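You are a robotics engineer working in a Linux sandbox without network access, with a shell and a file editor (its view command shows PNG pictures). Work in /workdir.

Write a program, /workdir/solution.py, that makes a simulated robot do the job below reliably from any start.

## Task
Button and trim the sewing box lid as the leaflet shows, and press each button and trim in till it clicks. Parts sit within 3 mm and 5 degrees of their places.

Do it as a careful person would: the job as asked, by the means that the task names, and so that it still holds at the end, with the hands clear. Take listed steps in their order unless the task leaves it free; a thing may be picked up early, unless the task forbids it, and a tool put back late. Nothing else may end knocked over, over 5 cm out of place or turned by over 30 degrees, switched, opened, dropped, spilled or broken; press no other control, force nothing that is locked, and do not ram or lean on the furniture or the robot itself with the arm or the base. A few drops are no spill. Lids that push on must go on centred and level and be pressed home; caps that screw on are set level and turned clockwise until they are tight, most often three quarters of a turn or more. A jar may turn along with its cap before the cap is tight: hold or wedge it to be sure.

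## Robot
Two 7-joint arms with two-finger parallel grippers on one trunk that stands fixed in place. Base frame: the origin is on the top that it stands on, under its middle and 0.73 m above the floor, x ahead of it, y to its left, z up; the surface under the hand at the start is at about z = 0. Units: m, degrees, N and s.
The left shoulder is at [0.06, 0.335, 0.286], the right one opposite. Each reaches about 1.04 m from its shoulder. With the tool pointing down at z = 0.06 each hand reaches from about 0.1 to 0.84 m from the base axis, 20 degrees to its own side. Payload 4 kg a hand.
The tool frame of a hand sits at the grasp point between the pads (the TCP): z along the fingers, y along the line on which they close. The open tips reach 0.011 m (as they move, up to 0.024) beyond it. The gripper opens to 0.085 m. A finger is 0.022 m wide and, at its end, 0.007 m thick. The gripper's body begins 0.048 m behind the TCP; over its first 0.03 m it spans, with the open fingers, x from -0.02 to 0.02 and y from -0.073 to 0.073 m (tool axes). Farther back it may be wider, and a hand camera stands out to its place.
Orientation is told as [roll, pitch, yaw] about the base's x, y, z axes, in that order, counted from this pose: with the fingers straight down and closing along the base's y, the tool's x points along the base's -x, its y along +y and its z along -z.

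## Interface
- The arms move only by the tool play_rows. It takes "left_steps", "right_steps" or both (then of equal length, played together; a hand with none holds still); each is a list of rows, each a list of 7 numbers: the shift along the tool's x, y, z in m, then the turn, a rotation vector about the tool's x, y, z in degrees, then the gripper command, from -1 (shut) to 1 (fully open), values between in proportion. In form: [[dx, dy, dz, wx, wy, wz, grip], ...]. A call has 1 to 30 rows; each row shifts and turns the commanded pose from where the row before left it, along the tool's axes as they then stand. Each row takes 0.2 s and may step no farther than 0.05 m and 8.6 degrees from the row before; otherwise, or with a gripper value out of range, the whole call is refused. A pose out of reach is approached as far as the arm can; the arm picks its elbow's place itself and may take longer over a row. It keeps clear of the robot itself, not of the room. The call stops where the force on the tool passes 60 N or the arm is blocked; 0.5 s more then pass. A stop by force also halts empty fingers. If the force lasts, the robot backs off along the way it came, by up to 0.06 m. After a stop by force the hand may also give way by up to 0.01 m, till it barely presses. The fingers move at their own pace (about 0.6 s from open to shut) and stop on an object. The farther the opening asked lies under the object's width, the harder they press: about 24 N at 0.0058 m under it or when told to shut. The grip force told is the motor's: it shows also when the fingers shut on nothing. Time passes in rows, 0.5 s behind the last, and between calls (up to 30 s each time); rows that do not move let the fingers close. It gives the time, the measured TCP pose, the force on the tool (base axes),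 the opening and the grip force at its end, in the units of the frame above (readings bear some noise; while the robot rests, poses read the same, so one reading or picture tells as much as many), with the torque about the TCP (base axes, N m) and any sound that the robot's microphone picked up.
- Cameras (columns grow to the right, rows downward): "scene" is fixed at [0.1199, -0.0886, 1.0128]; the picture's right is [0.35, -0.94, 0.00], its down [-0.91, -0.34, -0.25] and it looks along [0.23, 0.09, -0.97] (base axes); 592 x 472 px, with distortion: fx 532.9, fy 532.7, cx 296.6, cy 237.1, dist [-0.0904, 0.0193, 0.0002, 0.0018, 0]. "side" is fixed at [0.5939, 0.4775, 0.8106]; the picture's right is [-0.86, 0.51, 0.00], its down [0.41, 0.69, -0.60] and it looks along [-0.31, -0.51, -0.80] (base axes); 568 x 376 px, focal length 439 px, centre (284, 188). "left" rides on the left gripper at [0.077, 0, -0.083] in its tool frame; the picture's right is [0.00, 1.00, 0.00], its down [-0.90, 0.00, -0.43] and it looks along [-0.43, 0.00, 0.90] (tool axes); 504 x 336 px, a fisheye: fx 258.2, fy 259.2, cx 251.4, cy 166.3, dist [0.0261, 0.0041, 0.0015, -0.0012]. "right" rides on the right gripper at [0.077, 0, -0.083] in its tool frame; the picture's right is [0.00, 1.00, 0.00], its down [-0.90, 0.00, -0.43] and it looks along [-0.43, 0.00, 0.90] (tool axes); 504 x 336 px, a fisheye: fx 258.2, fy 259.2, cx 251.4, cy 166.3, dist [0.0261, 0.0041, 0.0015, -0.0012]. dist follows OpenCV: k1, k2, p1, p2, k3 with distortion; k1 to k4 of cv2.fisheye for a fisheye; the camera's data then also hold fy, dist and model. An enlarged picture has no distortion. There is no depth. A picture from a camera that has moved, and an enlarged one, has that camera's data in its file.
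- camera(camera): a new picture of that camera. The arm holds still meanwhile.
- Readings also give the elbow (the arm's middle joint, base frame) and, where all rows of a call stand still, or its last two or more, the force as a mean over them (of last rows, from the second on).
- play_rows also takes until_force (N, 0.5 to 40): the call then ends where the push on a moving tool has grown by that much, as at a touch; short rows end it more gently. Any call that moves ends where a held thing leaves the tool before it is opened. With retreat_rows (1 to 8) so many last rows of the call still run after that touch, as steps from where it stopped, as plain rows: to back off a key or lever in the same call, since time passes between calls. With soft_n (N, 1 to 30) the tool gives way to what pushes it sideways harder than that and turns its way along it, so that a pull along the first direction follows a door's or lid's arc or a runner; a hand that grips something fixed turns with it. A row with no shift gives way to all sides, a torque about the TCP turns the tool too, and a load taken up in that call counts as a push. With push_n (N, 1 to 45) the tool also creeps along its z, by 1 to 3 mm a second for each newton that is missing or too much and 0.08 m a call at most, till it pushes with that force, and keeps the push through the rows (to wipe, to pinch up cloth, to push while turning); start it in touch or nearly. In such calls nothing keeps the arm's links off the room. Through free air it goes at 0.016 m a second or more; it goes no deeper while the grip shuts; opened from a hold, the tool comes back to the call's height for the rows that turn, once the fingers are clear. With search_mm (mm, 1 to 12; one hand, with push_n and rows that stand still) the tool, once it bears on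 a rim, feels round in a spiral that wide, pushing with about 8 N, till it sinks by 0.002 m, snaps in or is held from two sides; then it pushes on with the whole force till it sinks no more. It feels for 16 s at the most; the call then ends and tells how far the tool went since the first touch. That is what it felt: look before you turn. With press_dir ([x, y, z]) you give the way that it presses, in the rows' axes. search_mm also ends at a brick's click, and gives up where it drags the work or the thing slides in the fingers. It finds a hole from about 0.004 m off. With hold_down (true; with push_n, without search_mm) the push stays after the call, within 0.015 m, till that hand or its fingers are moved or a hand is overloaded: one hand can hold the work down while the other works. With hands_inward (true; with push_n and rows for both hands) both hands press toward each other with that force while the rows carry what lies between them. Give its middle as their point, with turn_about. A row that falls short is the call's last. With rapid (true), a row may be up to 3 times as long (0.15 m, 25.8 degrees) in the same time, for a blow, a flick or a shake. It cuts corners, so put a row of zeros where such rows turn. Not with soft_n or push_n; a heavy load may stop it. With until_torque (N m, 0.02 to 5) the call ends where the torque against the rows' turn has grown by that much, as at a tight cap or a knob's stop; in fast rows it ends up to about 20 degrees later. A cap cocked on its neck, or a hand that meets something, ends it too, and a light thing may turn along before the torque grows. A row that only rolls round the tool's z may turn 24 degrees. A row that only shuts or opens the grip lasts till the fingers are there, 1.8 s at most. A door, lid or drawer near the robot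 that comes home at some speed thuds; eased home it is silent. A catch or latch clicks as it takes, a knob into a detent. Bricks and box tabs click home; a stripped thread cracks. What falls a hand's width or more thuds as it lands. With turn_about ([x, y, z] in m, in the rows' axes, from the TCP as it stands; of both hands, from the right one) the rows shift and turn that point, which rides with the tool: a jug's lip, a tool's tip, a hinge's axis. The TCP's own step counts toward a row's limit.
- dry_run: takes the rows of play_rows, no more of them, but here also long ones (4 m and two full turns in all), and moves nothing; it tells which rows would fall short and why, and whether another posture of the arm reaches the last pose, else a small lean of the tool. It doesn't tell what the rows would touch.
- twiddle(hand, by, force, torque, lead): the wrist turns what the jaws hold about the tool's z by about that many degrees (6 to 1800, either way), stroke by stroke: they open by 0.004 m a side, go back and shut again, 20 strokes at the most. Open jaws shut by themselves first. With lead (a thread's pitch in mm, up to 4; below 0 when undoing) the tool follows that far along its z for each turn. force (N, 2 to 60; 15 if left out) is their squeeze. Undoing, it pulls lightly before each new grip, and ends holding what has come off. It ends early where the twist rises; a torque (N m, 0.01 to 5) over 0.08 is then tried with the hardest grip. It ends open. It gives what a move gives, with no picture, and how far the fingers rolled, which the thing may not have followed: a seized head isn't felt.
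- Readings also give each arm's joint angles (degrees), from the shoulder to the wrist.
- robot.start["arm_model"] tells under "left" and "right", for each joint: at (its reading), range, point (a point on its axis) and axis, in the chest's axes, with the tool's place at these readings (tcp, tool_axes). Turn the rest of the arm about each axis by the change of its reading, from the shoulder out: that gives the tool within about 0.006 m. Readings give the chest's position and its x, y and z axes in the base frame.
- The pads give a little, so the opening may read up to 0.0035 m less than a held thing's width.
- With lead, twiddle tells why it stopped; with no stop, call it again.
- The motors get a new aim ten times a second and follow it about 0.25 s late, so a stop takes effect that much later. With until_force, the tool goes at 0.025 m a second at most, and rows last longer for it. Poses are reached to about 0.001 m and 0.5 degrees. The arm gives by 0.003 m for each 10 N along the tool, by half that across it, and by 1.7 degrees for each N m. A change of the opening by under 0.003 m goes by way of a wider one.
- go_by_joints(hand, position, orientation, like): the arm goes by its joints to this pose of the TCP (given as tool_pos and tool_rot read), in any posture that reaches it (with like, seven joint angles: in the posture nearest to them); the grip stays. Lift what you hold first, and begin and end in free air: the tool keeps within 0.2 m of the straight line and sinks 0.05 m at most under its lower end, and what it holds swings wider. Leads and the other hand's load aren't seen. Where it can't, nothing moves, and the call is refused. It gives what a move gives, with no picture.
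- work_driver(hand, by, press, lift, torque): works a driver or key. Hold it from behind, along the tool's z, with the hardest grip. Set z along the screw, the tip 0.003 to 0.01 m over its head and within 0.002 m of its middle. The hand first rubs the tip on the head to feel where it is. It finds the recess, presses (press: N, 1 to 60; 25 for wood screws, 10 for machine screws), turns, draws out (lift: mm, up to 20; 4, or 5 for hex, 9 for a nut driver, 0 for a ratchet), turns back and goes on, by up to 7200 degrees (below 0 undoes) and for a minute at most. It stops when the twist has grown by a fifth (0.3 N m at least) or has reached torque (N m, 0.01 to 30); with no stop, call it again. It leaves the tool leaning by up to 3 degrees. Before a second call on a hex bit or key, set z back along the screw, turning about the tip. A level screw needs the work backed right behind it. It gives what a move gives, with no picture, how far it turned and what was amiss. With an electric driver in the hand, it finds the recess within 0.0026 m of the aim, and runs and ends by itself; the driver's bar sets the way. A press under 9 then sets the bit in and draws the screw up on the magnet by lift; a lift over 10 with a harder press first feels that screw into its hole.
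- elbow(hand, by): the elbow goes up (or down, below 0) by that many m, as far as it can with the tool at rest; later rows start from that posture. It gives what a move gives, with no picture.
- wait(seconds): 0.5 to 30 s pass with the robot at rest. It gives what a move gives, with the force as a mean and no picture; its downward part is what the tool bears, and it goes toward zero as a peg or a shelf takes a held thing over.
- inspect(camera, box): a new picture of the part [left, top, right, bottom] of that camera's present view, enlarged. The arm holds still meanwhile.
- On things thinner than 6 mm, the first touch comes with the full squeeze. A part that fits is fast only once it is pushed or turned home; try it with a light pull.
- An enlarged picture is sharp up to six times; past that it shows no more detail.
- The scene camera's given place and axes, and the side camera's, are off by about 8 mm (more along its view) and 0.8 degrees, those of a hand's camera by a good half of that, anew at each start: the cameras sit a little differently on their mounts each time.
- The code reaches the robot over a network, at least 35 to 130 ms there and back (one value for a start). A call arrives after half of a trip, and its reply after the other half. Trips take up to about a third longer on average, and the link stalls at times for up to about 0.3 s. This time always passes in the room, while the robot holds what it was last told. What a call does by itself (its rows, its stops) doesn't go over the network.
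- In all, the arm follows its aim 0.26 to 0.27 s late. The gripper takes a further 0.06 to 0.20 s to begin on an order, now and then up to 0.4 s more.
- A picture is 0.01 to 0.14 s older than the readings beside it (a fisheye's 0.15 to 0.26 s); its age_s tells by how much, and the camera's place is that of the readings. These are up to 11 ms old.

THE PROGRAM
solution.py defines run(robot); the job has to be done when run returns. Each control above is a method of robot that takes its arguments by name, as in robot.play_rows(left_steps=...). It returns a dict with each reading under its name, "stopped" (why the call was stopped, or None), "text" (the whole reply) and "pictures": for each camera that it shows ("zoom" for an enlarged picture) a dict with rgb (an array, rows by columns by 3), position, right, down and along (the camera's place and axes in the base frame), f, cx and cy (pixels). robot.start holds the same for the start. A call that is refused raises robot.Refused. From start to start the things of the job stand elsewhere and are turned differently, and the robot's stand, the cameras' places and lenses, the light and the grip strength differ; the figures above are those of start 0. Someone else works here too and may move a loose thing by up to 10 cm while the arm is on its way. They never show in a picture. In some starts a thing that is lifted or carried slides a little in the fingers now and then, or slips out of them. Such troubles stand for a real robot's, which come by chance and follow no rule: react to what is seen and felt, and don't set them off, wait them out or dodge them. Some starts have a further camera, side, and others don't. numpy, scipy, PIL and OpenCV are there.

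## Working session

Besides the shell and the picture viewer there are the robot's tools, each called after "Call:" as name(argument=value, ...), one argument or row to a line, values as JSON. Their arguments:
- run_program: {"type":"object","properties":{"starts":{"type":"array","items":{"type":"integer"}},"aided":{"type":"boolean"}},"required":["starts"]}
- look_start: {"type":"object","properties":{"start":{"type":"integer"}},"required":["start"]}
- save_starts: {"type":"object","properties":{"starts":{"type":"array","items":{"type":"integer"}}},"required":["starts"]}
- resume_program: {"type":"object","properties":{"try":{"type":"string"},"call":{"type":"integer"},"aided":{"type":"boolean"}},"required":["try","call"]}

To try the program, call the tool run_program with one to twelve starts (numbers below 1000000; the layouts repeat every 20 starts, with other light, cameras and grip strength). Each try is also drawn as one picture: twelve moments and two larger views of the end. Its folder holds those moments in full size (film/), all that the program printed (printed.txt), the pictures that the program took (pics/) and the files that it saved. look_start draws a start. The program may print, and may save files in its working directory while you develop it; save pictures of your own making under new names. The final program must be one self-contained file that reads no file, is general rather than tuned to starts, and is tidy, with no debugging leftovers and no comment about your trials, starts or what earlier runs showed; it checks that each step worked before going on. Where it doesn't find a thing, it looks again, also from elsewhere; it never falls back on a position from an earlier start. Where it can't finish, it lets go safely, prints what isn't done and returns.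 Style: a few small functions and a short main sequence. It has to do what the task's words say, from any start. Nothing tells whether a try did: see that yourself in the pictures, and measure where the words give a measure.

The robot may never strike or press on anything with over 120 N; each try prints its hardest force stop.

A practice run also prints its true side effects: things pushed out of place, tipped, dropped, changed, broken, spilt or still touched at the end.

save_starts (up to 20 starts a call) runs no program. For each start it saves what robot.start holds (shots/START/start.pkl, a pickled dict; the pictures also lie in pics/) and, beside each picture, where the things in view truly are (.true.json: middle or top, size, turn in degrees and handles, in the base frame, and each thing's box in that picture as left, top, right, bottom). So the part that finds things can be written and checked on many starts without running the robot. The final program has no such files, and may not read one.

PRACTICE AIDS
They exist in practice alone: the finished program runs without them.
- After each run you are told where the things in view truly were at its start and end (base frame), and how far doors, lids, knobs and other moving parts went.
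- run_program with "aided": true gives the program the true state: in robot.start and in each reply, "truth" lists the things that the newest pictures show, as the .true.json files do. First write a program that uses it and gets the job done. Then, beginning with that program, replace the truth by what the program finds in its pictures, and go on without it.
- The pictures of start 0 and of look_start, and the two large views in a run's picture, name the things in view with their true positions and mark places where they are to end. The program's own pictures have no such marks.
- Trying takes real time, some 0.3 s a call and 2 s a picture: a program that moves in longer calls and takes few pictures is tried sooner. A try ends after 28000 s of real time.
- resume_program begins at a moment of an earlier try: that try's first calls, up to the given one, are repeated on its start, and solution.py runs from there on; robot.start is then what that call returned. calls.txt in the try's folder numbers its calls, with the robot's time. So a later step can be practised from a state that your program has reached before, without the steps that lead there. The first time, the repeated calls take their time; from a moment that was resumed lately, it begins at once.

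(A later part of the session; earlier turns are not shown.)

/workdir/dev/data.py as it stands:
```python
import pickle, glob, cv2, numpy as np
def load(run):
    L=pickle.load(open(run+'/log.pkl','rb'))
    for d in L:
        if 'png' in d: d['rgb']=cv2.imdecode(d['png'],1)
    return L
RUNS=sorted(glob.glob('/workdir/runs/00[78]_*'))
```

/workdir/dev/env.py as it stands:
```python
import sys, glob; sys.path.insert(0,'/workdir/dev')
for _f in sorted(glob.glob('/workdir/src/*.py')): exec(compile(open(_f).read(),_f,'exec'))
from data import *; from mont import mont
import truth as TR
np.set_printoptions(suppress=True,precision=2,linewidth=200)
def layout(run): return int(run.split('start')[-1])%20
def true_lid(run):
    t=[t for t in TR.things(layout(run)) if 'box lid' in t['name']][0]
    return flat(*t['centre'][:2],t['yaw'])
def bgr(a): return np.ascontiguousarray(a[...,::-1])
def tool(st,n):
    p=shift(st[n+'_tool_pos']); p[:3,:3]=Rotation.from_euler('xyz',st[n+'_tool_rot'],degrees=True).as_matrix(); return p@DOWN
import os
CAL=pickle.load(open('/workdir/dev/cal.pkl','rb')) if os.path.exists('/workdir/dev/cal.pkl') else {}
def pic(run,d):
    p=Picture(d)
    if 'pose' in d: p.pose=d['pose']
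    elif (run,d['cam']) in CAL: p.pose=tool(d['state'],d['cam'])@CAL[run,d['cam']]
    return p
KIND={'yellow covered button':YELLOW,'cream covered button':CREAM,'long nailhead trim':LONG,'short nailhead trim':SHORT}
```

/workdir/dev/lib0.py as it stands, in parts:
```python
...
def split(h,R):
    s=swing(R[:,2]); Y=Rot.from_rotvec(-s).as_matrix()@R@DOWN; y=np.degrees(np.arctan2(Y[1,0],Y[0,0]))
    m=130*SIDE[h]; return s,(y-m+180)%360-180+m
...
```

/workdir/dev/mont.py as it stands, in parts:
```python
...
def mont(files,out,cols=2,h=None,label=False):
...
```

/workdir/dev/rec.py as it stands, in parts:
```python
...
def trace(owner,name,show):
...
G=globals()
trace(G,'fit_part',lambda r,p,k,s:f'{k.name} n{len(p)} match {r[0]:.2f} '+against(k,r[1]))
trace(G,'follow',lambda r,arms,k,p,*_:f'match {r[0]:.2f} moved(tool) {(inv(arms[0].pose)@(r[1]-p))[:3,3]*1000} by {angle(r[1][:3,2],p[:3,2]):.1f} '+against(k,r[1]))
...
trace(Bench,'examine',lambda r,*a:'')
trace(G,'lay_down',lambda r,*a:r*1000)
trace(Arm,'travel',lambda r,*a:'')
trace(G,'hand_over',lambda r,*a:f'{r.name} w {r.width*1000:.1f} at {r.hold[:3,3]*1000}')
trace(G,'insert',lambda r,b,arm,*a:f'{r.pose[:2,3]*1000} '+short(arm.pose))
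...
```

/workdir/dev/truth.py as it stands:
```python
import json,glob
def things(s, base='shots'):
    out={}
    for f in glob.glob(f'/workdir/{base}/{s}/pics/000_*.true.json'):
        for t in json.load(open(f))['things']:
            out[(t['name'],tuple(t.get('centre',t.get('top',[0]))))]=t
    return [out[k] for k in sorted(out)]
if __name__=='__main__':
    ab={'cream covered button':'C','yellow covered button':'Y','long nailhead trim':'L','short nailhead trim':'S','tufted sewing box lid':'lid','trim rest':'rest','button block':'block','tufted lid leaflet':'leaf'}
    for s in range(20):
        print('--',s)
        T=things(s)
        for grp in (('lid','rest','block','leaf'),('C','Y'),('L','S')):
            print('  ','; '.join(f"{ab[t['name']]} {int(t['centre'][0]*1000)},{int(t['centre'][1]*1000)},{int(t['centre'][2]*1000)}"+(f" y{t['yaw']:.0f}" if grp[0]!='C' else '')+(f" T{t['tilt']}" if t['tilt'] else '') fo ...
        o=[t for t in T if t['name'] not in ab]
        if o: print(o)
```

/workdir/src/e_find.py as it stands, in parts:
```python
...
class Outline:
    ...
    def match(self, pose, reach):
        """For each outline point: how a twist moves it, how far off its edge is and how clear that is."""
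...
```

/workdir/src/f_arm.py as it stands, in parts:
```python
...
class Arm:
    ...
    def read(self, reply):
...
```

Call:
run_program(
  starts=[0,1,3,5,7,9,12,18,19,4],
  aided=true,
)

```text
start 0: the program ran to its end; ended at 1167 s after 681 calls; force stops 0; side effects: none; picture: runs/010_start0/film.png
truly, at the start (base frame, m): tufted sewing box lid middle [0.335, -0.07, 0.019], turned 87.0 degrees; cream covered button middle [0.176, 0.203, 0.014], turned -100.0 degrees; yellow covered button middle [0.18, -0.1, 0.014], turned -174.0 degrees; cream covered button middle [0.439, 0.271, 0.014], turned -32.0 degrees; cream covered button middle [0.202, 0.174, 0.014], turned 15.0 degrees; yellow covered button middle [0.593, 0.163, 0.014], turned -102.0 degrees; cream covered button middle [0.499, 0.159, 0.014], turned -20.0 degrees; yellow covered button middle [0.483, 0.046, 0.014], turned 143.0 degrees; yellow covered button middle [0.383, 0.161, 0.02], turned -90.0 degrees; long nailhead trim middle [0.483, -0.121, 0.01], turned -89.0 degrees; long nailhead trim middle [0.378, -0.334, 0.017], turned 4.0 degrees; short nailhead trim middle [0.375, -0.294, 0.017], turned -86.0 degrees; short nailhead trim middle [0.451, -0.382, 0.014], turned 95.0 degrees; trim rest middle [0.376, -0.314, 0.008], turned -86.0 degrees; button block middle [0.356, 0.135, 0.01], turned -90.0 degrees; tufted lid leaflet middle [0.625, -0.09, 0.133], turned -90.0 degrees
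truly, at the end (base frame, m): tufted sewing box lid middle [0.337, -0.071, 0.019], turned 89.0 degrees; cream covered button middle [0.296, 0.0, 0.028], turned -99.0 degrees; yellow covered button middle [0.379, -0.071, 0.028], turned 103.0 degrees; cream covered button middle [0.38, -0.001, 0.028], turned -31.0 degrees; cream covered button middle [0.294, -0.14, 0.028], turned 85.0 degrees; yellow covered button middle [0.336, -0.106, 0.028], turned -116.0 degrees; cream covered button middle [0.378, -0.141, 0.028], turned -106.0 degrees; yellow covered button middle [0.295, -0.07, 0.028], turned 146.0 degrees; yellow covered button middle [0.338, -0.036, 0.028], turned -91.0 degrees; long nailhead trim middle [0.254, -0.069, 0.027], turned -91.0 degrees; long nailhead trim middle [0.42, -0.072, 0.027], turned 89.0 degrees; short nailhead trim middle [0.339, 0.047, 0.027], turned -91.0 degrees; short nailhead trim middle [0.335, -0.189, 0.027], turned 89.0 degrees; blue remnant middle [0.31, -0.51, 0.013], its own corners [[0.208, -0.428, 0.005], [0.234, -0.59, 0.001], [0.364, -0.6, 0.001], [0.371, -0.431, 0.001]], 38% lying open; side stretcher middle [0.331, 0.565, 0.012], turned -90.0 degrees; short footstool rail middle [0.406, 0.58, 0.01], turned -90.0 degrees
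Looking again: the yellow button is not where it was.
solution.py:1207: UserWarning: Gimbal lock detected. Setting third angle to zero since it is not possible to uniquely determine all angles.
  try: r=g(*a,**k)
All buttons and trims are pressed home.

start 1: the program ran to its end; ended at 949 s after 549 calls; force stops 0; side effects: none; picture: runs/010_start1/film.png
truly, at the start (base frame, m): tufted sewing box lid middle [0.356, -0.175, 0.019], turned -90.0 degrees; cream covered button middle [0.124, -0.096, 0.014], turned -58.0 degrees; yellow covered button middle [0.204, -0.174, 0.014], turned -21.0 degrees; cream covered button middle [0.223, 0.017, 0.014], turned 87.0 degrees; cream covered button middle [0.503, -0.201, 0.014], turned 11.0 degrees; yellow covered button middle [0.516, 0.052, 0.014], turned -71.0 degrees; cream covered button middle [0.143, -0.188, 0.014], turned -105.0 degrees; yellow covered button middle [0.5, 0.002, 0.014], turned -14.0 degrees; yellow covered button middle [0.436, 0.127, 0.014], turned 163.0 degrees; long nailhead trim middle [0.347, -0.345, 0.017], turned 4.0 degrees; long nailhead trim middle [0.353, -0.425, 0.017], turned 4.0 degrees; short nailhead trim middle [0.35, -0.385, 0.017], turned -86.0 degrees; short nailhead trim middle [0.406, -0.51, 0.01], turned 81.0 degrees; button block middle [0.356, 0.035, 0.01], turned -90.0 degrees; tufted lid leaflet middle [0.63, -0.194, 0.133], turned -90.0 degrees; cross stretcher middle [0.381, 0.245, 0.006], turned -90.0 degrees
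truly, at the end (base frame, m): tufted sewing box lid middle [0.355, -0.172, 0.019], turned -89.0 degrees; cream covered button middle [0.314, -0.243, 0.028], turned -60.0 degrees; yellow covered button middle [0.397, -0.172, 0.028], turned -15.0 degrees; cream covered button middle [0.398, -0.242, 0.028], turned -179.0 degrees; cream covered button middle [0.397, -0.102, 0.028], turned 15.0 degrees; yellow covered button middle [0.356, -0.207, 0.028], turned -164.0 degrees; cream covered button middle [0.313, -0.103, 0.028], turned -104.0 degrees; yellow covered button middle [0.313, -0.173, 0.028], turned -15.0 degrees; yellow covered button middle [0.355, -0.137, 0.028], turned 164.0 degrees; long nailhead trim middle [0.272, -0.173, 0.027], turned 91.0 degrees; long nailhead trim middle [0.438, -0.171, 0.027], turned 91.0 degrees; short nailhead trim middle [0.354, -0.054, 0.027], turned -89.0 degrees; short nailhead trim middle [0.357, -0.29, 0.027], turned 91.0 degrees; brass toe cup middle [0.331, 0.579, 0.009], turned -90.0 degrees; blue remnant middle [0.31, -0.61, 0.013], its own corners [[0.208, -0.528, 0.005], [0.234, -0.69, 0.001], [0.364, -0.7, 0.001], [0.371, -0.531, 0.001]], 38% lying open; brass toe cup middle [0.331, 0.636, 0.009], turned -90.0 degrees
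All buttons and trims are pressed home.

start 3: the program ran to its end; ended at 92 s after 43 calls; force stops 0; side effects: none; picture: runs/010_start3/film.png
truly, at the start (base frame, m): tufted sewing box lid middle [0.348, -0.174, 0.019], turned -86.0 degrees; cream covered button middle [0.123, -0.169, 0.014], turned -119.0 degrees; yellow covered button middle [0.204, -0.122, 0.014], turned 47.0 degrees; cream covered button middle [0.303, 0.105, 0.014], turned 154.0 degrees; cream covered button middle [0.551, 0.043, 0.014], turned 78.0 degrees; yellow covered button middle [0.453, 0.098, 0.014], turned -106.0 degrees; cream covered button middle [0.178, -0.019, 0.014], turned 88.0 degrees; yellow covered button middle [0.481, -0.066, 0.014], turned 63.0 degrees; yellow covered button middle [0.502, 0.045, 0.014], turned 16.0 degrees; long nailhead trim middle [0.366, -0.345, 0.017], turned 0.0 degrees; long nailhead trim middle [0.366, -0.425, 0.017], turned 0.0 degrees; short nailhead trim middle [0.366, -0.385, 0.017], turned -90.0 degrees; short nailhead trim middle [0.436, -0.471, 0.014], turned 91.0 degrees; red remnant middle [0.506, -0.609, 0.013], its own corners [[0.442, -0.546, 0.001], [0.417, -0.666, 0.003], [0.566, -0.694, 0.001], [0.598, -0.535, 0.009]], 39% lying open; button block middle [0.354, 0.021, 0.01], turned -90.0 degrees; blue remnant middle [0.31, -0.61, 0.013], its own corners [[0.208, -0.528, 0.005], [0.234, -0.69, 0.001], [0.364, -0.7, 0.001], [0.371, -0.531, 0.001]], 38% lying open
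truly, at the end (base frame, m): tufted sewing box lid middle [0.348, -0.174, 0.019], turned -86.0 degrees; cream covered button middle [0.123, -0.169, 0.014], turned -119.0 degrees; yellow covered button middle [0.204, -0.122, 0.014], turned 47.0 degrees; cream covered button middle [0.303, 0.105, 0.014], turned 154.0 degrees; cream covered button middle [0.551, 0.043, 0.014], turned 78.0 degrees; yellow covered button middle [0.453, 0.098, 0.014], turned -106.0 degrees; cream covered button middle [0.178, -0.019, 0.014], turned 88.0 degrees; yellow covered button middle [0.481, -0.066, 0.014], turned 63.0 degrees; yellow covered button middle [0.502, 0.045, 0.014], turned 16.0 degrees; long nailhead trim middle [0.366, -0.345, 0.017], turned 0.0 degrees; long nailhead trim middle [0.366, -0.425, 0.017], turned 0.0 degrees; short nailhead trim middle [0.366, -0.385, 0.017], turned -90.0 degrees; short nailhead trim middle [0.436, -0.471, 0.014], turned 91.0 degrees; brass toe cup middle [0.331, 0.579, 0.009], turned -90.0 degrees; blue remnant middle [0.31, -0.61, 0.013], its own corners [[0.208, -0.528, 0.005], [0.234, -0.69, 0.001], [0.364, -0.7, 0.001], [0.371, -0.531, 0.001]], 38% lying open; side stretcher middle [0.331, 0.465, 0.012], turned -90.0 degrees
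Stopped: the leaflet is nowhere to be seen.
Not done: yellow button, yellow button, yellow button, yellow button, cream button, cream button, cream button, cream button, long trim, long trim, short trim, short trim.

start 5: the program ran to its end; ended at 88 s after 43 calls; force stops 0; side effects: none; picture: runs/010_start5/film.png
truly, at the start (base frame, m): tufted sewing box lid middle [0.356, -0.175, 0.019], turned -90.0 degrees; cream covered button middle [0.478, -0.016, 0.014], turned 103.0 degrees; yellow covered button middle [0.433, -0.022, 0.011], turned 174.0 degrees; cream covered button middle [0.194, -0.051, 0.014], turned 65.0 degrees; cream covered button middle [0.385, -0.008, 0.019], turned 141.0 degrees; yellow covered button middle [0.204, -0.161, 0.014], turned 0.0 degrees; cream covered button middle [0.506, 0.052, 0.014], turned -30.0 degrees; yellow covered button middle [0.109, -0.05, 0.014], turned 45.0 degrees; yellow covered button middle [0.182, -0.202, 0.014], turned 119.0 degrees; long nailhead trim middle [0.36, -0.345, 0.017], turned 0.0 degrees; long nailhead trim middle [0.36, -0.425, 0.017], turned 0.0 degrees; short nailhead trim middle [0.36, -0.385, 0.017], turned -90.0 degrees; short nailhead trim middle [0.36, -0.465, 0.017], turned -90.0 degrees; red remnant middle [0.506, -0.609, 0.013], its own corners [[0.442, -0.546, 0.001], [0.416, -0.666, 0.003], [0.566, -0.694, 0.001], [0.598, -0.536, 0.009]], 39% lying open; blue remnant middle [0.31, -0.61, 0.013], its own corners [[0.208, -0.528, 0.005], [0.234, -0.691, 0.001], [0.364, -0.701, 0.001], [0.371, -0.531, 0.001]], 38% lying open; tufted lid leaflet middle [0.626, -0.224, 0.133], turned -89.0 degrees
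truly, at the end (base frame, m): tufted sewing box lid middle [0.356, -0.175, 0.019], turned -90.0 degrees; cream covered button middle [0.478, -0.016, 0.014], turned 103.0 degrees; yellow covered button middle [0.433, -0.022, 0.011], turned 174.0 degrees; cream covered button middle [0.194, -0.051, 0.014], turned 65.0 degrees; cream covered button middle [0.385, -0.008, 0.019], turned 141.0 degrees; yellow covered button middle [0.204, -0.161, 0.014], turned 0.0 degrees; cream covered button middle [0.506, 0.052, 0.014], turned -30.0 degrees; yellow covered button middle [0.109, -0.05, 0.014], turned 45.0 degrees; yellow covered button middle [0.182, -0.202, 0.014], turned 119.0 degrees; long nailhead trim middle [0.36, -0.345, 0.017], turned 0.0 degrees; long nailhead trim middle [0.36, -0.425, 0.017], turned 0.0 degrees; short nailhead trim middle [0.36, -0.385, 0.017], turned -90.0 degrees; short nailhead trim middle [0.36, -0.465, 0.017], turned -90.0 degrees; brass toe cup middle [0.331, 0.579, 0.009], turned -90.0 degrees; blue remnant middle [0.31, -0.61, 0.013], its own corners [[0.208, -0.528, 0.005], [0.234, -0.691, 0.001], [0.364, -0.701, 0.001], [0.371, -0.531, 0.001]], 38% lying open; side stretcher middle [0.331, 0.465, 0.012], turned -90.0 degrees
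Stopped: the leaflet is nowhere to be seen.
Not done: yellow button, yellow button, yellow button, yellow button, cream button, cream button, cream button, cream button, long trim, long trim, short trim, short trim.

start 7: the program ran to its end; ended at 1120 s after 674 calls; force stops 0; side effects: none; picture: runs/010_start7/film.png
truly, at the start (base frame, m): tufted sewing box lid middle [0.356, -0.075, 0.019], turned -90.0 degrees; cream covered button middle [0.21, 0.087, 0.014], turned 72.0 degrees; yellow covered button middle [0.373, 0.192, 0.014], turned -51.0 degrees; cream covered button middle [0.162, -0.017, 0.014], turned -112.0 degrees; cream covered button middle [0.484, 0.085, 0.014], turned -176.0 degrees; yellow covered button middle [0.492, -0.161, 0.014], turned -106.0 degrees; cream covered button middle [0.076, 0.049, 0.014], turned 27.0 degrees; yellow covered button middle [0.506, 0.216, 0.014], turned -89.0 degrees; yellow covered button middle [0.273, 0.2, 0.014], turned -32.0 degrees; long nailhead trim middle [0.382, -0.249, 0.017], turned 2.0 degrees; long nailhead trim middle [0.384, -0.329, 0.017], turned 2.0 degrees; short nailhead trim middle [0.383, -0.289, 0.017], turned -88.0 degrees; short nailhead trim middle [0.385, -0.369, 0.017], turned -88.0 degrees; tufted lid leaflet middle [0.625, -0.09, 0.133], turned -90.0 degrees; red remnant middle [0.506, -0.509, 0.013], its own corners [[0.442, -0.446, 0.001], [0.417, -0.566, 0.003], [0.566, -0.594, 0.001], [0.598, -0.435, 0.009]], 39% lying open; trim rest middle [0.384, -0.309, 0.008], turned -88.0 degrees
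truly, at the end (base frame, m): tufted sewing box lid middle [0.356, -0.075, 0.019], turned -90.0 degrees; cream covered button middle [0.314, -0.005, 0.028], turned 70.0 degrees; yellow covered button middle [0.356, -0.11, 0.028], turned 106.0 degrees; cream covered button middle [0.398, -0.005, 0.028], turned -106.0 degrees; cream covered button middle [0.314, -0.145, 0.028], turned -180.0 degrees; yellow covered button middle [0.398, -0.075, 0.028], turned -105.0 degrees; cream covered button middle [0.398, -0.145, 0.028], turned -61.0 degrees; yellow covered button middle [0.314, -0.075, 0.028], turned -88.0 degrees; yellow covered button middle [0.356, -0.04, 0.028], turned -33.0 degrees; long nailhead trim middle [0.273, -0.075, 0.027], turned 90.0 degrees; long nailhead trim middle [0.439, -0.075, 0.027], turned 90.0 degrees; short nailhead trim middle [0.356, 0.043, 0.027], turned -90.0 degrees; short nailhead trim middle [0.356, -0.193, 0.027], turned -90.0 degrees; blue remnant middle [0.31, -0.51, 0.013], its own corners [[0.208, -0.428, 0.005], [0.234, -0.59, 0.001], [0.364, -0.6, 0.001], [0.371, -0.431, 0.001]], 38% lying open; side stretcher middle [0.331, 0.565, 0.012], turned -90.0 degrees; short footstool rail middle [0.406, 0.58, 0.01], turned -90.0 degrees
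Looking again: the yellow button cannot be made out.
Looking again: the yellow button cannot be made out.
Looking again: the fingers met something on their way to the yellow button.
All buttons and trims are pressed home.

start 9: the program ran to its end; ended at 89 s after 43 calls; force stops 0; side effects: none; picture: runs/010_start9/film.png
truly, at the start (base frame, m): tufted sewing box lid middle [0.356, -0.175, 0.019], turned -90.0 degrees; cream covered button middle [0.485, -0.167, 0.014], turned 113.0 degrees; yellow covered button middle [0.551, 0.078, 0.014], turned 46.0 degrees; cream covered button middle [0.386, -0.031, 0.011], turned -1.0 degrees; cream covered button middle [0.177, 0.006, 0.014], turned -126.0 degrees; yellow covered button middle [0.229, -0.085, 0.014], turned -58.0 degrees; cream covered button middle [0.484, -0.214, 0.014], turned 179.0 degrees; yellow covered button middle [0.436, 0.144, 0.014], turned 89.0 degrees; yellow covered button middle [0.501, -0.041, 0.014], turned 110.0 degrees; long nailhead trim middle [0.356, -0.346, 0.017], turned -2.0 degrees; long nailhead trim middle [0.353, -0.426, 0.017], turned -2.0 degrees; short nailhead trim middle [0.355, -0.386, 0.017], turned -92.0 degrees; short nailhead trim middle [0.286, -0.477, 0.014], turned 96.0 degrees; red remnant middle [0.506, -0.609, 0.013], its own corners [[0.442, -0.546, 0.001], [0.417, -0.666, 0.003], [0.566, -0.694, 0.001], [0.598, -0.535, 0.009]], 39% lying open; blue remnant middle [0.31, -0.61, 0.013], its own corners [[0.208, -0.528, 0.005], [0.234, -0.69, 0.001], [0.364, -0.7, 0.001], [0.371, -0.531, 0.001]], 38% lying open; button block middle [0.344, 0.071, 0.01], turned -89.0 degrees
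truly, at the end (base frame, m): tufted sewing box lid middle [0.356, -0.175, 0.019], turned -90.0 degrees; cream covered button middle [0.485, -0.167, 0.014], turned 113.0 degrees; yellow covered button middle [0.551, 0.078, 0.014], turned 46.0 degrees; cream covered button middle [0.386, -0.031, 0.011], turned -1.0 degrees; cream covered button middle [0.177, 0.006, 0.014], turned -126.0 degrees; yellow covered button middle [0.229, -0.085, 0.014], turned -58.0 degrees; cream covered button middle [0.484, -0.214, 0.014], turned 179.0 degrees; yellow covered button middle [0.436, 0.144, 0.014], turned 89.0 degrees; yellow covered button middle [0.501, -0.041, 0.014], turned 110.0 degrees; long nailhead trim middle [0.356, -0.346, 0.017], turned -2.0 degrees; long nailhead trim middle [0.353, -0.426, 0.017], turned -2.0 degrees; short nailhead trim middle [0.355, -0.386, 0.017], turned -92.0 degrees; short nailhead trim middle [0.286, -0.477, 0.014], turned 96.0 degrees; brass toe cup middle [0.331, 0.579, 0.009], turned -90.0 degrees; blue remnant middle [0.31, -0.61, 0.013], its own corners [[0.208, -0.528, 0.005], [0.234, -0.69, 0.001], [0.364, -0.7, 0.001], [0.371, -0.531, 0.001]], 38% lying open; brass toe cup middle [0.331, 0.636, 0.009], turned -90.0 degrees
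Stopped: the leaflet is nowhere to be seen.
Not done: yellow button, yellow button, yellow button, yellow button, cream button, cream button, cream button, cream button, long trim, long trim, short trim, short trim.

start 12: the program ran to its end; ended at 88 s after 43 calls; force stops 0; side effects: none; picture: runs/010_start12/film.png
truly, at the start (base frame, m): tufted sewing box lid middle [0.356, -0.175, 0.019], turned -90.0 degrees; cream covered button middle [0.099, -0.067, 0.014], turned 84.0 degrees; yellow covered button middle [0.105, 0.052, 0.014], turned 60.0 degrees; cream covered button middle [0.49, -0.062, 0.014], turned -36.0 degrees; cream covered button middle [0.207, -0.005, 0.014], turned 167.0 degrees; yellow covered button middle [0.503, 0.12, 0.014], turned -101.0 degrees; cream covered button middle [0.202, -0.057, 0.014], turned -123.0 degrees; yellow covered button middle [0.529, 0.071, 0.014], turned -25.0 degrees; yellow covered button middle [0.299, -0.031, 0.014], turned 47.0 degrees; long nailhead trim middle [0.324, -0.35, 0.017], turned 2.0 degrees; long nailhead trim middle [0.327, -0.43, 0.017], turned 2.0 degrees; short nailhead trim middle [0.333, -0.39, 0.017], turned -97.0 degrees; short nailhead trim middle [0.237, -0.486, 0.013], turned 105.0 degrees; red remnant middle [0.506, -0.609, 0.013], its own corners [[0.442, -0.546, 0.001], [0.416, -0.666, 0.003], [0.566, -0.694, 0.001], [0.598, -0.536, 0.009]], 39% lying open; tufted lid leaflet middle [0.626, -0.217, 0.133], turned -90.0 degrees; blue remnant middle [0.31, -0.61, 0.013], its own corners [[0.208, -0.528, 0.005], [0.234, -0.691, 0.001], [0.364, -0.701, 0.001], [0.371, -0.531, 0.001]], 38% lying open
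truly, at the end (base frame, m): tufted sewing box lid middle [0.356, -0.175, 0.019], turned -90.0 degrees; cream covered button middle [0.099, -0.067, 0.014], turned 84.0 degrees; yellow covered button middle [0.105, 0.052, 0.014], turned 60.0 degrees; cream covered button middle [0.49, -0.062, 0.014], turned -36.0 degrees; cream covered button middle [0.207, -0.005, 0.014], turned 167.0 degrees; yellow covered button middle [0.503, 0.12, 0.014], turned -101.0 degrees; cream covered button middle [0.202, -0.057, 0.014], turned -123.0 degrees; yellow covered button middle [0.529, 0.071, 0.014], turned -25.0 degrees; yellow covered button middle [0.299, -0.031, 0.014], turned 47.0 degrees; long nailhead trim middle [0.324, -0.35, 0.017], turned 2.0 degrees; long nailhead trim middle [0.327, -0.43, 0.017], turned 2.0 degrees; short nailhead trim middle [0.333, -0.39, 0.017], turned -97.0 degrees; short nailhead trim middle [0.237, -0.486, 0.013], turned 105.0 degrees; brass toe cup middle [0.331, 0.579, 0.009], turned -90.0 degrees; blue remnant middle [0.31, -0.61, 0.013], its own corners [[0.208, -0.528, 0.005], [0.234, -0.691, 0.001], [0.364, -0.701, 0.001], [0.371, -0.531, 0.001]], 38% lying open; brass toe cup middle [0.331, 0.636, 0.009], turned -90.0 degrees
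Stopped: the leaflet is nowhere to be seen.
Not done: yellow button, yellow button, yellow button, yellow button, cream button, cream button, cream button, cream button, long trim, long trim, short trim, short trim.

start 18: the program ran to its end; ended at 1934 s after 1141 calls; force stops 0; side effects: none; picture: runs/010_start18/film.png
truly, at the start (base frame, m): tufted sewing box lid middle [0.354, -0.175, 0.019], turned -92.0 degrees; cream covered button middle [0.155, -0.114, 0.014], turned 173.0 degrees; yellow covered button middle [0.517, 0.107, 0.014], turned 103.0 degrees; cream covered button middle [0.4, 0.105, 0.014], turned 174.0 degrees; cream covered button middle [0.48, -0.161, 0.014], turned 3.0 degrees; yellow covered button middle [0.364, 0.161, 0.014], turned 70.0 degrees; cream covered button middle [0.486, -0.116, 0.014], turned -46.0 degrees; yellow covered button middle [0.343, 0.096, 0.014], turned 178.0 degrees; yellow covered button middle [0.202, 0.005, 0.014], turned -15.0 degrees; long nailhead trim middle [0.356, -0.345, 0.017], turned 0.0 degrees; long nailhead trim middle [0.356, -0.425, 0.017], turned 0.0 degrees; short nailhead trim middle [0.356, -0.385, 0.017], turned -90.0 degrees; short nailhead trim middle [0.356, -0.465, 0.017], turned -90.0 degrees; red remnant middle [0.506, -0.609, 0.013], its own corners [[0.442, -0.546, 0.001], [0.416, -0.666, 0.003], [0.566, -0.694, 0.001], [0.598, -0.536, 0.009]], 39% lying open; blue remnant middle [0.31, -0.61, 0.013], its own corners [[0.208, -0.528, 0.005], [0.234, -0.691, 0.001], [0.364, -0.701, 0.001], [0.371, -0.531, 0.001]], 38% lying open; trim rest middle [0.356, -0.405, 0.008], turned -90.0 degrees
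truly, at the end (base frame, m): tufted sewing box lid middle [0.355, -0.175, 0.019], turned -92.0 degrees; cream covered button middle [0.311, -0.244, 0.028], turned 170.0 degrees; yellow covered button middle [0.313, -0.174, 0.028], turned 104.0 degrees; cream covered button middle [0.395, -0.246, 0.028], turned 163.0 degrees; cream covered button middle [0.315, -0.104, 0.028], turned 2.0 degrees; yellow covered button middle [0.356, -0.14, 0.028], turned 74.0 degrees; cream covered button middle [0.399, -0.106, 0.028], turned -66.0 degrees; yellow covered button middle [0.354, -0.21, 0.028], turned 161.0 degrees; yellow covered button middle [0.397, -0.176, 0.028], turned -17.0 degrees; long nailhead trim middle [0.272, -0.172, 0.027], turned 88.0 degrees; long nailhead trim middle [0.438, -0.177, 0.027], turned 88.0 degrees; short nailhead trim middle [0.358, -0.057, 0.027], turned -92.0 degrees; short nailhead trim middle [0.406, -0.316, 0.032], turned 43.0 degrees; brass toe cup middle [0.331, 0.579, 0.009], turned -90.0 degrees; brass toe cup middle [0.331, 0.636, 0.009], turned -90.0 degrees; side stretcher middle [0.331, 0.465, 0.012], turned -90.0 degrees
Looking again: the short trim slipped out of the fingers.
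Looking again: the short trim cannot be made out.
Looking again: no short trim there.
Looking again: the short trim cannot be made out.
Looking again: no short trim there.
Looking again: the short trim cannot be made out.
Looking again: no short trim there.
Looking again: no short trim there.
Looking again: no short trim there.
Looking again: the short trim cannot be made out.
Looking again: the short trim cannot be made out.
Looking again: no short trim there.
Looking again: no short trim there.
Stopped: no further short trim could be fitted.
Not done: short trim.

start 19: the program ran to its end; ended at 83 s after 42 calls; force stops 0; side effects: none; picture: runs/010_start19/film.png
truly, at the start (base frame, m): tufted sewing box lid middle [0.356, -0.175, 0.019], turned -90.0 degrees; cream covered button middle [0.47, 0.172, 0.014], turned 144.0 degrees; yellow covered button middle [0.21, -0.11, 0.014], turned -52.0 degrees; cream covered button middle [0.16, 0.034, 0.008], turned 121.0 degrees; cream covered button middle [0.435, 0.119, 0.014], turned -20.0 degrees; yellow covered button middle [0.204, -0.183, 0.014], turned 8.0 degrees; cream covered button middle [0.479, -0.166, 0.014], turned -56.0 degrees; yellow covered button middle [0.102, -0.056, 0.014], turned -152.0 degrees; yellow covered button middle [0.48, -0.025, 0.014], turned 121.0 degrees; long nailhead trim middle [0.334, -0.343, 0.017], turned 5.0 degrees; long nailhead trim middle [0.341, -0.423, 0.017], turned 5.0 degrees; short nailhead trim middle [0.337, -0.383, 0.017], turned -85.0 degrees; short nailhead trim middle [0.344, -0.463, 0.017], turned -85.0 degrees; tufted lid leaflet middle [0.617, -0.192, 0.133], turned -92.0 degrees; red remnant middle [0.506, -0.609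, 0.013], its own corners [[0.442, -0.546, 0.001], [0.416, -0.666, 0.003], [0.566, -0.694, 0.001], [0.598, -0.536, 0.009]], 39% lying open; blue remnant middle [0.31, -0.61, 0.013], its own corners [[0.208, -0.528, 0.005], [0.234, -0.691, 0.001], [0.364, -0.701, 0.001], [0.371, -0.531, 0.001]], 38% lying open
truly, at the end (base frame, m): tufted sewing box lid middle [0.356, -0.175, 0.019], turned -90.0 degrees; cream covered button middle [0.47, 0.172, 0.014], turned 144.0 degrees; yellow covered button middle [0.21, -0.11, 0.014], turned -52.0 degrees; cream covered button middle [0.16, 0.034, 0.008], turned 121.0 degrees; cream covered button middle [0.435, 0.119, 0.014], turned -20.0 degrees; yellow covered button middle [0.204, -0.183, 0.014], turned 8.0 degrees; cream covered button middle [0.479, -0.166, 0.014], turned -56.0 degrees; yellow covered button middle [0.102, -0.056, 0.014], turned -152.0 degrees; yellow covered button middle [0.48, -0.025, 0.014], turned 121.0 degrees; long nailhead trim middle [0.334, -0.343, 0.017], turned 5.0 degrees; long nailhead trim middle [0.341, -0.423, 0.017], turned 5.0 degrees; short nailhead trim middle [0.337, -0.383, 0.017], turned -85.0 degrees; short nailhead trim middle [0.344, -0.463, 0.017], turned -85.0 degrees; brass toe cup middle [0.331, 0.579, 0.009], turned -90.0 degrees; blue remnant middle [0.31, -0.61, 0.013], its own corners [[0.208, -0.528, 0.005], [0.234, -0.691, 0.001], [0.364, -0.701, 0.001], [0.371, -0.531, 0.001]], 38% lying open; brass toe cup middle [0.331, 0.636, 0.009], turned -90.0 degrees
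Stopped: the leaflet is nowhere to be seen.
Not done: yellow button, yellow button, yellow button, yellow button, cream button, cream button, cream button, cream button, long trim, long trim, short trim, short trim.

start 4: the program ran to its end; ended at 1747 s after 1130 calls; force stops 0; side effects: none; picture: runs/010_start4/film.png
truly, at the start (base frame, m): tufted sewing box lid middle [0.353, -0.13, 0.019], turned -92.0 degrees; cream covered button middle [0.098, 0.001, 0.014], turned 163.0 degrees; yellow covered button middle [0.518, 0.153, 0.014], turned -106.0 degrees; cream covered button middle [0.162, 0.135, 0.014], turned -42.0 degrees; cream covered button middle [0.118, -0.079, 0.014], turned -108.0 degrees; yellow covered button middle [0.361, 0.163, 0.014], turned 174.0 degrees; cream covered button middle [0.491, -0.038, 0.014], turned 17.0 degrees; yellow covered button middle [0.445, 0.173, 0.014], turned -117.0 degrees; yellow covered button middle [0.221, 0.022, 0.014], turned -27.0 degrees; long nailhead trim middle [0.388, -0.299, 0.017], turned -2.0 degrees; long nailhead trim middle [0.386, -0.379, 0.017], turned -2.0 degrees; short nailhead trim middle [0.387, -0.339, 0.017], turned -92.0 degrees; short nailhead trim middle [0.385, -0.419, 0.017], turned -92.0 degrees; tufted lid leaflet middle [0.625, -0.14, 0.133], turned -90.0 degrees; trim rest middle [0.387, -0.359, 0.008], turned -92.0 degrees; blue remnant middle [0.31, -0.56, 0.013], its own corners [[0.208, -0.478, 0.005], [0.234, -0.64, 0.001], [0.364, -0.65, 0.001], [0.371, -0.481, 0.001]], 38% lying open
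truly, at the end (base frame, m): tufted sewing box lid middle [0.354, -0.127, 0.019], turned -92.0 degrees; cream covered button middle [0.394, -0.199, 0.028], turned -109.0 degrees; yellow covered button middle [0.355, -0.092, 0.028], turned -107.0 degrees; cream covered button middle [0.315, -0.056, 0.028], turned 82.0 degrees; cream covered button middle [0.31, -0.196, 0.028], turned -110.0 degrees; yellow covered button middle [0.312, -0.126, 0.028], turned 172.0 degrees; cream covered button middle [0.405, -0.056, 0.036], turned -19.0 degrees; yellow covered button middle [0.396, -0.129, 0.028], turned -105.0 degrees; yellow covered button middle [0.353, -0.162, 0.028], turned -31.0 degrees; long nailhead trim middle [0.388, -0.299, 0.017], turned -2.0 degrees; long nailhead trim middle [0.386, -0.379, 0.017], turned -2.0 degrees; short nailhead trim middle [0.387, -0.339, 0.017], turned -92.0 degrees; short nailhead trim middle [0.385, -0.419, 0.017], turned -92.0 degrees; side stretcher middle [0.331, 0.515, 0.012], turned -90.0 degrees; brass toe cup middle [0.331, 0.629, 0.009], turned -90.0 degrees; short footstool rail middle [0.406, 0.53, 0.01], turned -90.0 degrees
Looking again: the yellow button slipped out of the fingers.
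Looking again: the cream button has not clicked home.
Looking again: the fingers met something on their way to the cream button.
Looking again: the cream button cannot be made out.
Looking again: the cream button cannot be made out.
Looking again: the cream button cannot be made out.
Looking again: the cream button cannot be made out.
Looking again: the cream button cannot be made out.
Looking again: no cream button there.
Looking again: no cream button there.
Looking again: the cream button cannot be made out.
Looking again: the cream button cannot be made out.
Looking again: no cream button there.
Looking again: no cream button there.
Stopped: no further cream button could be fitted.
Not done: cream button, long trim, long trim, short trim, short trim.
```

```bash
cd /workdir
cat runs/010_start3/trace.txt | cut -c1-200; python3 - <<'E'
exec(open('/workdir/dev/env.py').read())
ims=[]
for s in (3,5,19,18):
    L=load(f'/workdir/runs/010_start{s}')
    V=[d for d in L if 'seek_leaflet' in d['stack']]
    print(s,[(d['call'],d['cam'],d['pose'][:3,3]) for d in V])
    ims+=[bgr(d['rgb']) for d in V[:2]]
mont(ims,'/workdir/dev/a.png',3,280)
E
```

```text
[13 23s] seek_leaflet [array([-445.2, -179.5]), array([-17.8,  90.5])]
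[29 54s] measure_lid [ 348.4 -173.8] 93.91
[42 87s] measure_lid [ 348.1 -173.5] 94.06
[43 92s] seek_leaflet SETBACK the leaflet is nowhere to be seen
[43 92s] END cpu 1.83905403
3 [(13, 'right', array([ 0.3 , -0.23,  0.45]))]
5 [(13, 'right', array([ 0.32, -0.22,  0.45]))]
19 [(12, 'right', array([ 0.34, -0.25,  0.45]))]
18 [(12, 'right', array([ 0.32, -0.21,  0.45])), (44, 'right', array([ 0.33, -0.07,  0.45]))]
```

View /workdir/dev/a.png

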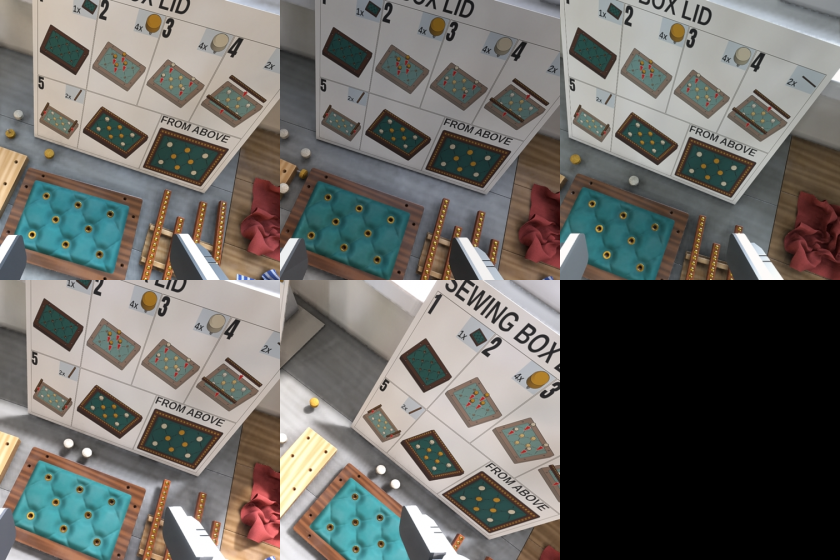

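```bash
cd /workdir && cat > dev/odd.py <<'E'
# notable lines of traces: python3 dev/odd.py 010_start4 [from to]
import sys,re,glob
runs=sorted(glob.glob('/workdir/runs/'+sys.argv[1]))
lo,hi=(int(sys.argv[2]),int(sys.argv[3])) if len(sys.argv)>2 else (0,-1)
for r in runs:
    print('==',r.split('/')[-1])
    for l in open(r+'/trace.txt'):
        m=re.match(r'\[(\d+) ',l); n=int(m.group(1)) if m else -1
        l=re.sub(r'\s+',' ',l).replace('[ ','[').replace(' ]',']').replace(' hand)',')')
        if hi>0:
            if lo<=n<=hi: print(l[:230])
            continue
        odd=any(k in l for k in('SETBACK','REFUSED','dry:','search:','hand_over','lay_down','False','thud','Error','END')) or not m
        if 'SETBACK' in l and l.split()[2]=='pick' and ('made out' in l or 'there' in l): odd=False
        e=re.search(r'err \[(.*?)\]',l)
        if 'fit_part' in l:
            t=float(re.search(r'tilt ([\d.]+)',l).group(1))
            odd|=t>6 or bool(e) and max(abs(float(x)) for x in e.group(1).split())>1.5
        if 'stop:' in l and 'force' not in l and 'stop: None' not in l: odd=True
        if odd: print(l[:200])
E
python3 dev/odd.py '010_start[017]'; python3 dev/odd.py 010_start4 | head -30;  python3 dev/odd.py 010_start18 | head -16
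```

```text
== 010_start0
[183 289s] pick SETBACK the yellow button is not where it was 
[204 320s] fit_part yellow button n3 match 0.41 [196.7 -54.2 11.] tilt 89.7 err [-0.3 -0.2 0.] true tilt 90 
[224 363s] lay_down [118.4 129.7 7.7] 
[235 375s] fit_part yellow button n3 match 0.48 [123.2 125.5 8.1] tilt 58.4 err [0.2 -0.5 0.1] true tilt 58 
[237 377s] REFUSED go_by_joints it found no way there; nothing moved 
[237 377s] travel SETBACK it found no way there; nothing moved 
[239 378s] REFUSED go_by_joints it found no way there; nothing moved 
[239 378s] travel SETBACK it found no way there; nothing moved 
[241 378s] REFUSED go_by_joints it found no way there; nothing moved 
[241 378s] travel SETBACK it found no way there; nothing moved 
[243 379s] REFUSED go_by_joints it found no way there; nothing moved 
[243 379s] travel SETBACK it found no way there; nothing moved 
[245 380s] REFUSED go_by_joints it found no way there; nothing moved 
[245 380s] travel SETBACK it found no way there; nothing moved 
[262 415s] lay_down [167. 4.5 8.5] 
[274 439s] fit_part yellow button n3 match 0.37 [167. 4. 11.4] tilt 93.1 err [0. 0. 0.4] true tilt 90 
[292 480s] lay_down [166.7 -180. 7.8] 
[303 491s] fit_part yellow button n3 match 0.55 [162.9 -180.1 8.4] tilt 58.3 err [-0.1 -0.1 0.4] true tilt 58 
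[377 621s] fit_part cream button n3 match 0.44 [201.6 174.5 13.9] tilt 179.2 err [-0.4 0.5 -0.1] true tilt 180 
[404 678s] hand_over left w 21.0 at [0.6 -0.1 25.1] 
[412 697s] left stop: in row 2 (left): it sank and | heard snap [290.2 -134.8 53.4] F [-0.6, -0.1, 0.3] w 0.021 
[412 697s] search: time_s: 696.8 
left_tool_pos: [0.2902, -0.1348, 0.0534] 
left_tool_rot: [-0.2, 0.0, 102.8] 
left_ft_force: [-0.6, -0.1, 0.3] 
left_mean force: [-1.3, 1.07, 3.7] 
left_torque: [0.01, -0.01, -0.04] 
left_gripper_width: 0.021 
left_finger_force: 23.7 
left_joint angles: [62.6, 44.8, -1.6, 90.1, 1.8, 45.1, 12.2] 
left_elbow: [0.2006, 0.0728, 0.5858] 
right_tool_pos: [0.3212, -0.5539, 0.3142] 
right_tool_rot: [0. 
[441 741s] sees_hole False 
[681 1167s] END cpu 46.667711122 
== 010_start1
[170 278s] REFUSED go_by_joints it found no way there; nothing moved 
[170 278s] travel SETBACK it found no way there; nothing moved 
[171 278s] REFUSED go_by_joints it found no way there; nothing moved 
[171 278s] travel SETBACK it found no way there; nothing moved 
[460 767s] fit_part short trim n3 match 0.14 [405.5 -509. 9.3] tilt 177.9 err [-0.5 1. -0.7] true tilt 180 
[486 820s] hand_over left w 14.0 at [0. 0. 25.5] 
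[549 949s] END cpu 34.924752188 
== 010_start7
[191 312s] fit_part yellow button n3 match -0.06 [359.3 -110.8 16.2] tilt 18.3 err [-38.7 -35.8 -11.8] true tilt 0 
[191 312s] examine SETBACK the yellow button cannot be made out 
[212 337s] fit_part yellow button n3 match -0.06 [314.7 -12.1 23.3] tilt 26.1 err [-41.3 27.9 -4.7] true tilt 0 
[212 337s] examine SETBACK the yellow button cannot be made out 
[230 360s] fit_part yellow button n3 match 0.30 [370.9 184.6 5.7] tilt 44.4 err [-2.1 -7.4 -8.3] true tilt 134 
[236 372s] pick SETBACK the fingers met something on their way to the yellow button 
[299 462s] fit_part yellow button n3 match 0.31 [372.9 192.6 14.2] tilt 131.6 err [-0.1 0.6 0.2] true tilt 134 
[324 514s] hand_over right w 21.3 at [-0. 0.1 24.9] 
[674 1120s] END cpu 41.564587585 
== 010_start4
[143 238s] left stop: in row 9 (left): the held thi | heard None [443.9 171.9 106.4] F [-0.2, 0.0, 0.3] w 0.0 
[143 238s] pick SETBACK the yellow button slipped out of the fingers 
[384 642s] press_home SETBACK the cream button has not clicked home 
[403 668s] fit_part cream button n3 match 0.44 [405.3 -56.3 35.6] tilt 55.6 err [0.3 -0.3 -0.4] true tilt 59 
[409 680s] pick SETBACK the fingers met something on their way to the cream button 
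[477 775s] fit_part cream button n3 match -0.19 [405.4 383.5 31.4] tilt 56.5 err [0.4 439.5 -4.6] true tilt 59 
[477 775s] examine SETBACK the cream button cannot be made out 
[541 868s] fit_part cream button n3 match 0.00 [542.3 629.7 3.6] tilt 58.2 err [137.3 685.7 -32.4] true tilt 59 
[541 868s] examine SETBACK the cream button cannot be made out 
[607 964s] fit_part cream button n3 match -0.18 [282.6 392.8 8.6] tilt 44.8 err [-32.4 448.8 -19.4] true tilt 0 
[607 964s] examine SETBACK the cream button cannot be made out 
[670 1055s] fit_part cream button n3 match -0.09 [276.1 571. 44.2] tilt 62.3 err [-38.9 627. 16.2] true tilt 0 
[670 1055s] examine SETBACK the cream button cannot be made out 
[737 1152s] fit_part cream button n3 match -0.07 [265.1 479.7 25.7] tilt 43.1 err [-49.9 535.7 -2.3] true tilt 0 
[737 1152s] examine SETBACK the cream button cannot be made out 
[791 1239s] examine SETBACK no cream button there 
[840 1314s] examine SETBACK no cream button there 
[907 1412s] fit_part cream button n3 match -0.14 [370.9 -162.6 17.2] tilt 102.0 err [-23.1 36.4 -10.8] true tilt 0 
[907 1412s] examine SETBACK the cream button cannot be made out 
[972 1512s] fit_part cream button n3 match -0.17 [272.4 383.9 22.] tilt 118.6 err [-42.6 439.9 -6.] true tilt 0 
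[972 1512s] examine SETBACK the cream button cannot be made out 
[1025 1592s] examine SETBACK no cream button there 
[1081 1675s] examine SETBACK no cream button there 
[1130 1747s] END cpu 78.767134742 
== 010_start18
[458 835s] right stop: (right): the held thing left | heard None [399.3 -175.2 96.2] F [0.6, -0.5, -0.3] w 0.0002 
[458 835s] travel SETBACK the short trim slipped out of the fingers 
[458 835s] insert SETBACK the short trim slipped out of the fingers 
[516 928s] fit_part short trim n3 match 0.01 [403.9 -310.8 16.4] tilt 23.7 err [-2.1 5.2 -15.6] true tilt 155 
[516 928s] examine SETBACK the short trim cannot be made out 
[526 945s] examine SETBACK no short trim there 
[587 1043s] fit_part short trim n3 match 0.04 [403.1 -314.6 25.6] tilt 156.2 err [-2.9 1.4 -6.4] true tilt 155 
[587 1043s] examine SETBACK the short trim cannot be made out 
[639 1126s] examine SETBACK no short trim there 
[705 1231s] fit_part short trim n3 match 0.01 [402.5 -313.6 21.7] tilt 167.8 err [-3.5 2.4 -10.3] true tilt 155 
[705 1231s] examine SETBACK the short trim cannot be made out 
[757 1315s] examine SETBACK no short trim there 
[809 1398s] examine SETBACK no short trim there 
[862 1484s] examine SETBACK no short trim there 
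[927 1593s] fit_part short trim n3 match 0.04 [402.2 -314.1 23.9] tilt 155.4 err [-3.8 1.9 -8.1] true tilt 155 
```

```bash
cd /workdir && python3 dev/odd.py 010_start4 350 470; python3 dev/odd.py 010_start4 135 160; python3 dev/odd.py 010_start0 245 262;python3 dev/odd.py 010_start0 395 445 | grep -v '^left_\|^right_' | cut -c1-170; python3 dev/odd.py 010_start7 170 300 | grep survey; python3 - <<'E'
exec(open('/workdir/dev/env.py').read())
ims=[]
for s,lo,hi in ((4,374,378),(4,397,407),(7,224,230),(18,510,516)):
    L=load(f'/workdir/runs/010_start{s}')
    V=[d for d in L if lo<=d['call']<=hi]
    print(s,[(d['call'],d['cam']) for d in V])
    ims+=[bgr(d['rgb']) for d in V]
mont(ims,'/workdir/dev/a.png',4,300)
E
```

```text
== 010_start4
[355 590s] fit_part cream button n3 match 0.51 [490.4 -38.4 13.4] tilt 2.4 err [-0.6 -0.4 -0.6] true tilt 0 
[360 598s] follow match 0.58 moved(tool) [-0.3 0. 0.8] by 1.5 [491. -38.3 12.7] tilt 1.5 err [-0. -0.3 -1.3] true tilt 0 
[363 607s] pick right w 20.9 lean in hand 0 at [0.4 0. 25.2] [490.7 -38.8 104.8] lean 0 yaw -0 
[366 609s] sees_hole True 
[369 619s] right stop: in row 25 (right): force as w | heard None [397.9 -60.8 53.3] F [-0.6, 0.0, 1.3] w 0.0209 
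[369 619s] push_in True off [-0.6 1.1 0.1] 
[371 622s] insert [70. -42.] [399.6 -60.9 79.9] lean 0 yaw -2 
[377 631s] right stop: in row 11 (right): force as w | heard None [398.9 -61.7 73.3] F [-1.2, 1.5, 1.6] w 0.0 
[382 640s] right stop: in row 17 (right): force as w | heard None [398.5 -62.4 73.4] F [-1.3, -0.6, 1.8] w 0.0 
[384 642s] press_home SETBACK the cream button has not clicked home 
[388 647s] measure_lid [354.8 -127.7] 88.02 
[392 650s] survey cream button [[418, -57], [127, -660], [271, 462], [361, -681], [532, 290], [527, 425]] 
[403 668s] fit_part cream button n3 match 0.44 [405.3 -56.3 35.6] tilt 55.6 err [0.3 -0.3 -0.4] true tilt 59 
[408 676s] follow match 0.39 moved(tool) [0.6 -0.2 -1.3] by 1.1 [405.4 -56.6 37.] tilt 55.8 err [0.4 -0.6 1.] true tilt 59 
[409 680s] right stop: in row 17 (right): force as w | heard None [418.9 -66.4 60.1] F [-0.6, 0.3, 0.1] w 0.0306 
[409 680s] pick SETBACK the fingers met something on their way to the cream button 
[414 686s] measure_lid [354.8 -127.4] 87.91 
[460 757s] survey cream button [[457, 351], [397, -504], [434, 336], [423, -322], [216, -502], [291, 351], [413, -62]] 
== 010_start4
[138 225s] follow match 0.51 moved(tool) [-0.9 -0.2 -0.9] by 18.1 [444.4 171.9 14.8] tilt 18.1 err [-0.6 -1.1 0.8] true tilt 0 
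[143 238s] left stop: in row 9 (left): the held thi | heard None [443.9 171.9 106.4] F [-0.2, 0.0, 0.3] w 0.0 
[143 238s] pick SETBACK the yellow button slipped out of the fingers 
[147 247s] measure_lid [353.6 -130.4] 87.98 
[151 250s] survey yellow button [[518, 152], [445, 172]] 
== 010_start0
[245 380s] REFUSED go_by_joints it found no way there; nothing moved 
[245 380s] travel SETBACK it found no way there; nothing moved 
[250 385s] follow match 0.49 moved(tool) [1.7 -0.3 -1.] by 17.9 [121.4 126.2 8.7] tilt 40.5 err [-1.6 0.2 0.7] true tilt 58 
[254 396s] pick right w 20.9 lean in hand 50 at [-4. -0. 22.8] [116.8 129.2 104.9] lean 9 yaw -28 
[262 415s] lay_down [167. 4.5 8.5] 
== 010_start0
[398 660s] follow match 0.21 moved(tool) [-1. 0.3 0.1] by 10.5 [390.2 3.9 220.9] tilt 99.3 err [0.2 -0.1 0.9] true tilt 90 
[404 678s] hand_over left w 21.0 at [0.6 -0.1 25.1] 
[408 687s] sees_hole True 
[411 694s] left stop: in row 15 (left): force as wa | heard None [291.3 -134.1 63.6] F [-0.3, 0.1, -0.3] w 0.021 
[412 697s] left stop: in row 2 (left): it sank and | heard snap [290.2 -134.8 53.4] F [-0.6, -0.1, 0.3] w 0.021 
[412 697s] search: time_s: 696.8 
[412 697s] push_in True off [-0.6 0.3 0.3] snap 
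[414 700s] insert [-70. 42.] [291. -135.5 78.8] lean 0 yaw 103 
[417 707s] left stop: in row 19 (left): force as wa | heard None [290.6 -135.6 65.1] F [-0.9, 1.0, 1.3] w 0.0001 
[419 710s] press_home DONE cream button snap 
[430 721s] fit_part cream button n3 match 0.42 [499.1 158.8 13.5] tilt 2.0 err [0.1 -0.2 -0.5] true tilt 0 
[435 728s] follow match 0.38 moved(tool) [-0.5 -0.6 -4.3] by 25.5 [499.2 159.5 17.8] tilt 25.5 err [0.2 0.5 3.8] true tilt 0 
[438 738s] pick left w 21.2 lean in hand 0 at [-0.5 0. 25.2] [499.7 158.8 106.1] lean 0 yaw 120 
[441 741s] sees_hole False 
[177 296s] survey yellow button [[306, -91], [391, -92], [373, 185]] 
[198 320s] survey yellow button [[348, -57], [373, 184], [306, -91]] 
[219 345s] survey yellow button [[373, 184], [348, -57], [306, -91]] 
[288 449s] survey yellow button [[371, 188], [400, -151], [348, -57], [306, -91], [314, -151], [399, -8]] 
4 []
4 [(397, 'right'), (400, 'right'), (403, 'right')]
7 [(224, 'left'), (227, 'left'), (230, 'left')]
18 [(510, 'right'), (513, 'right'), (516, 'right')]
```

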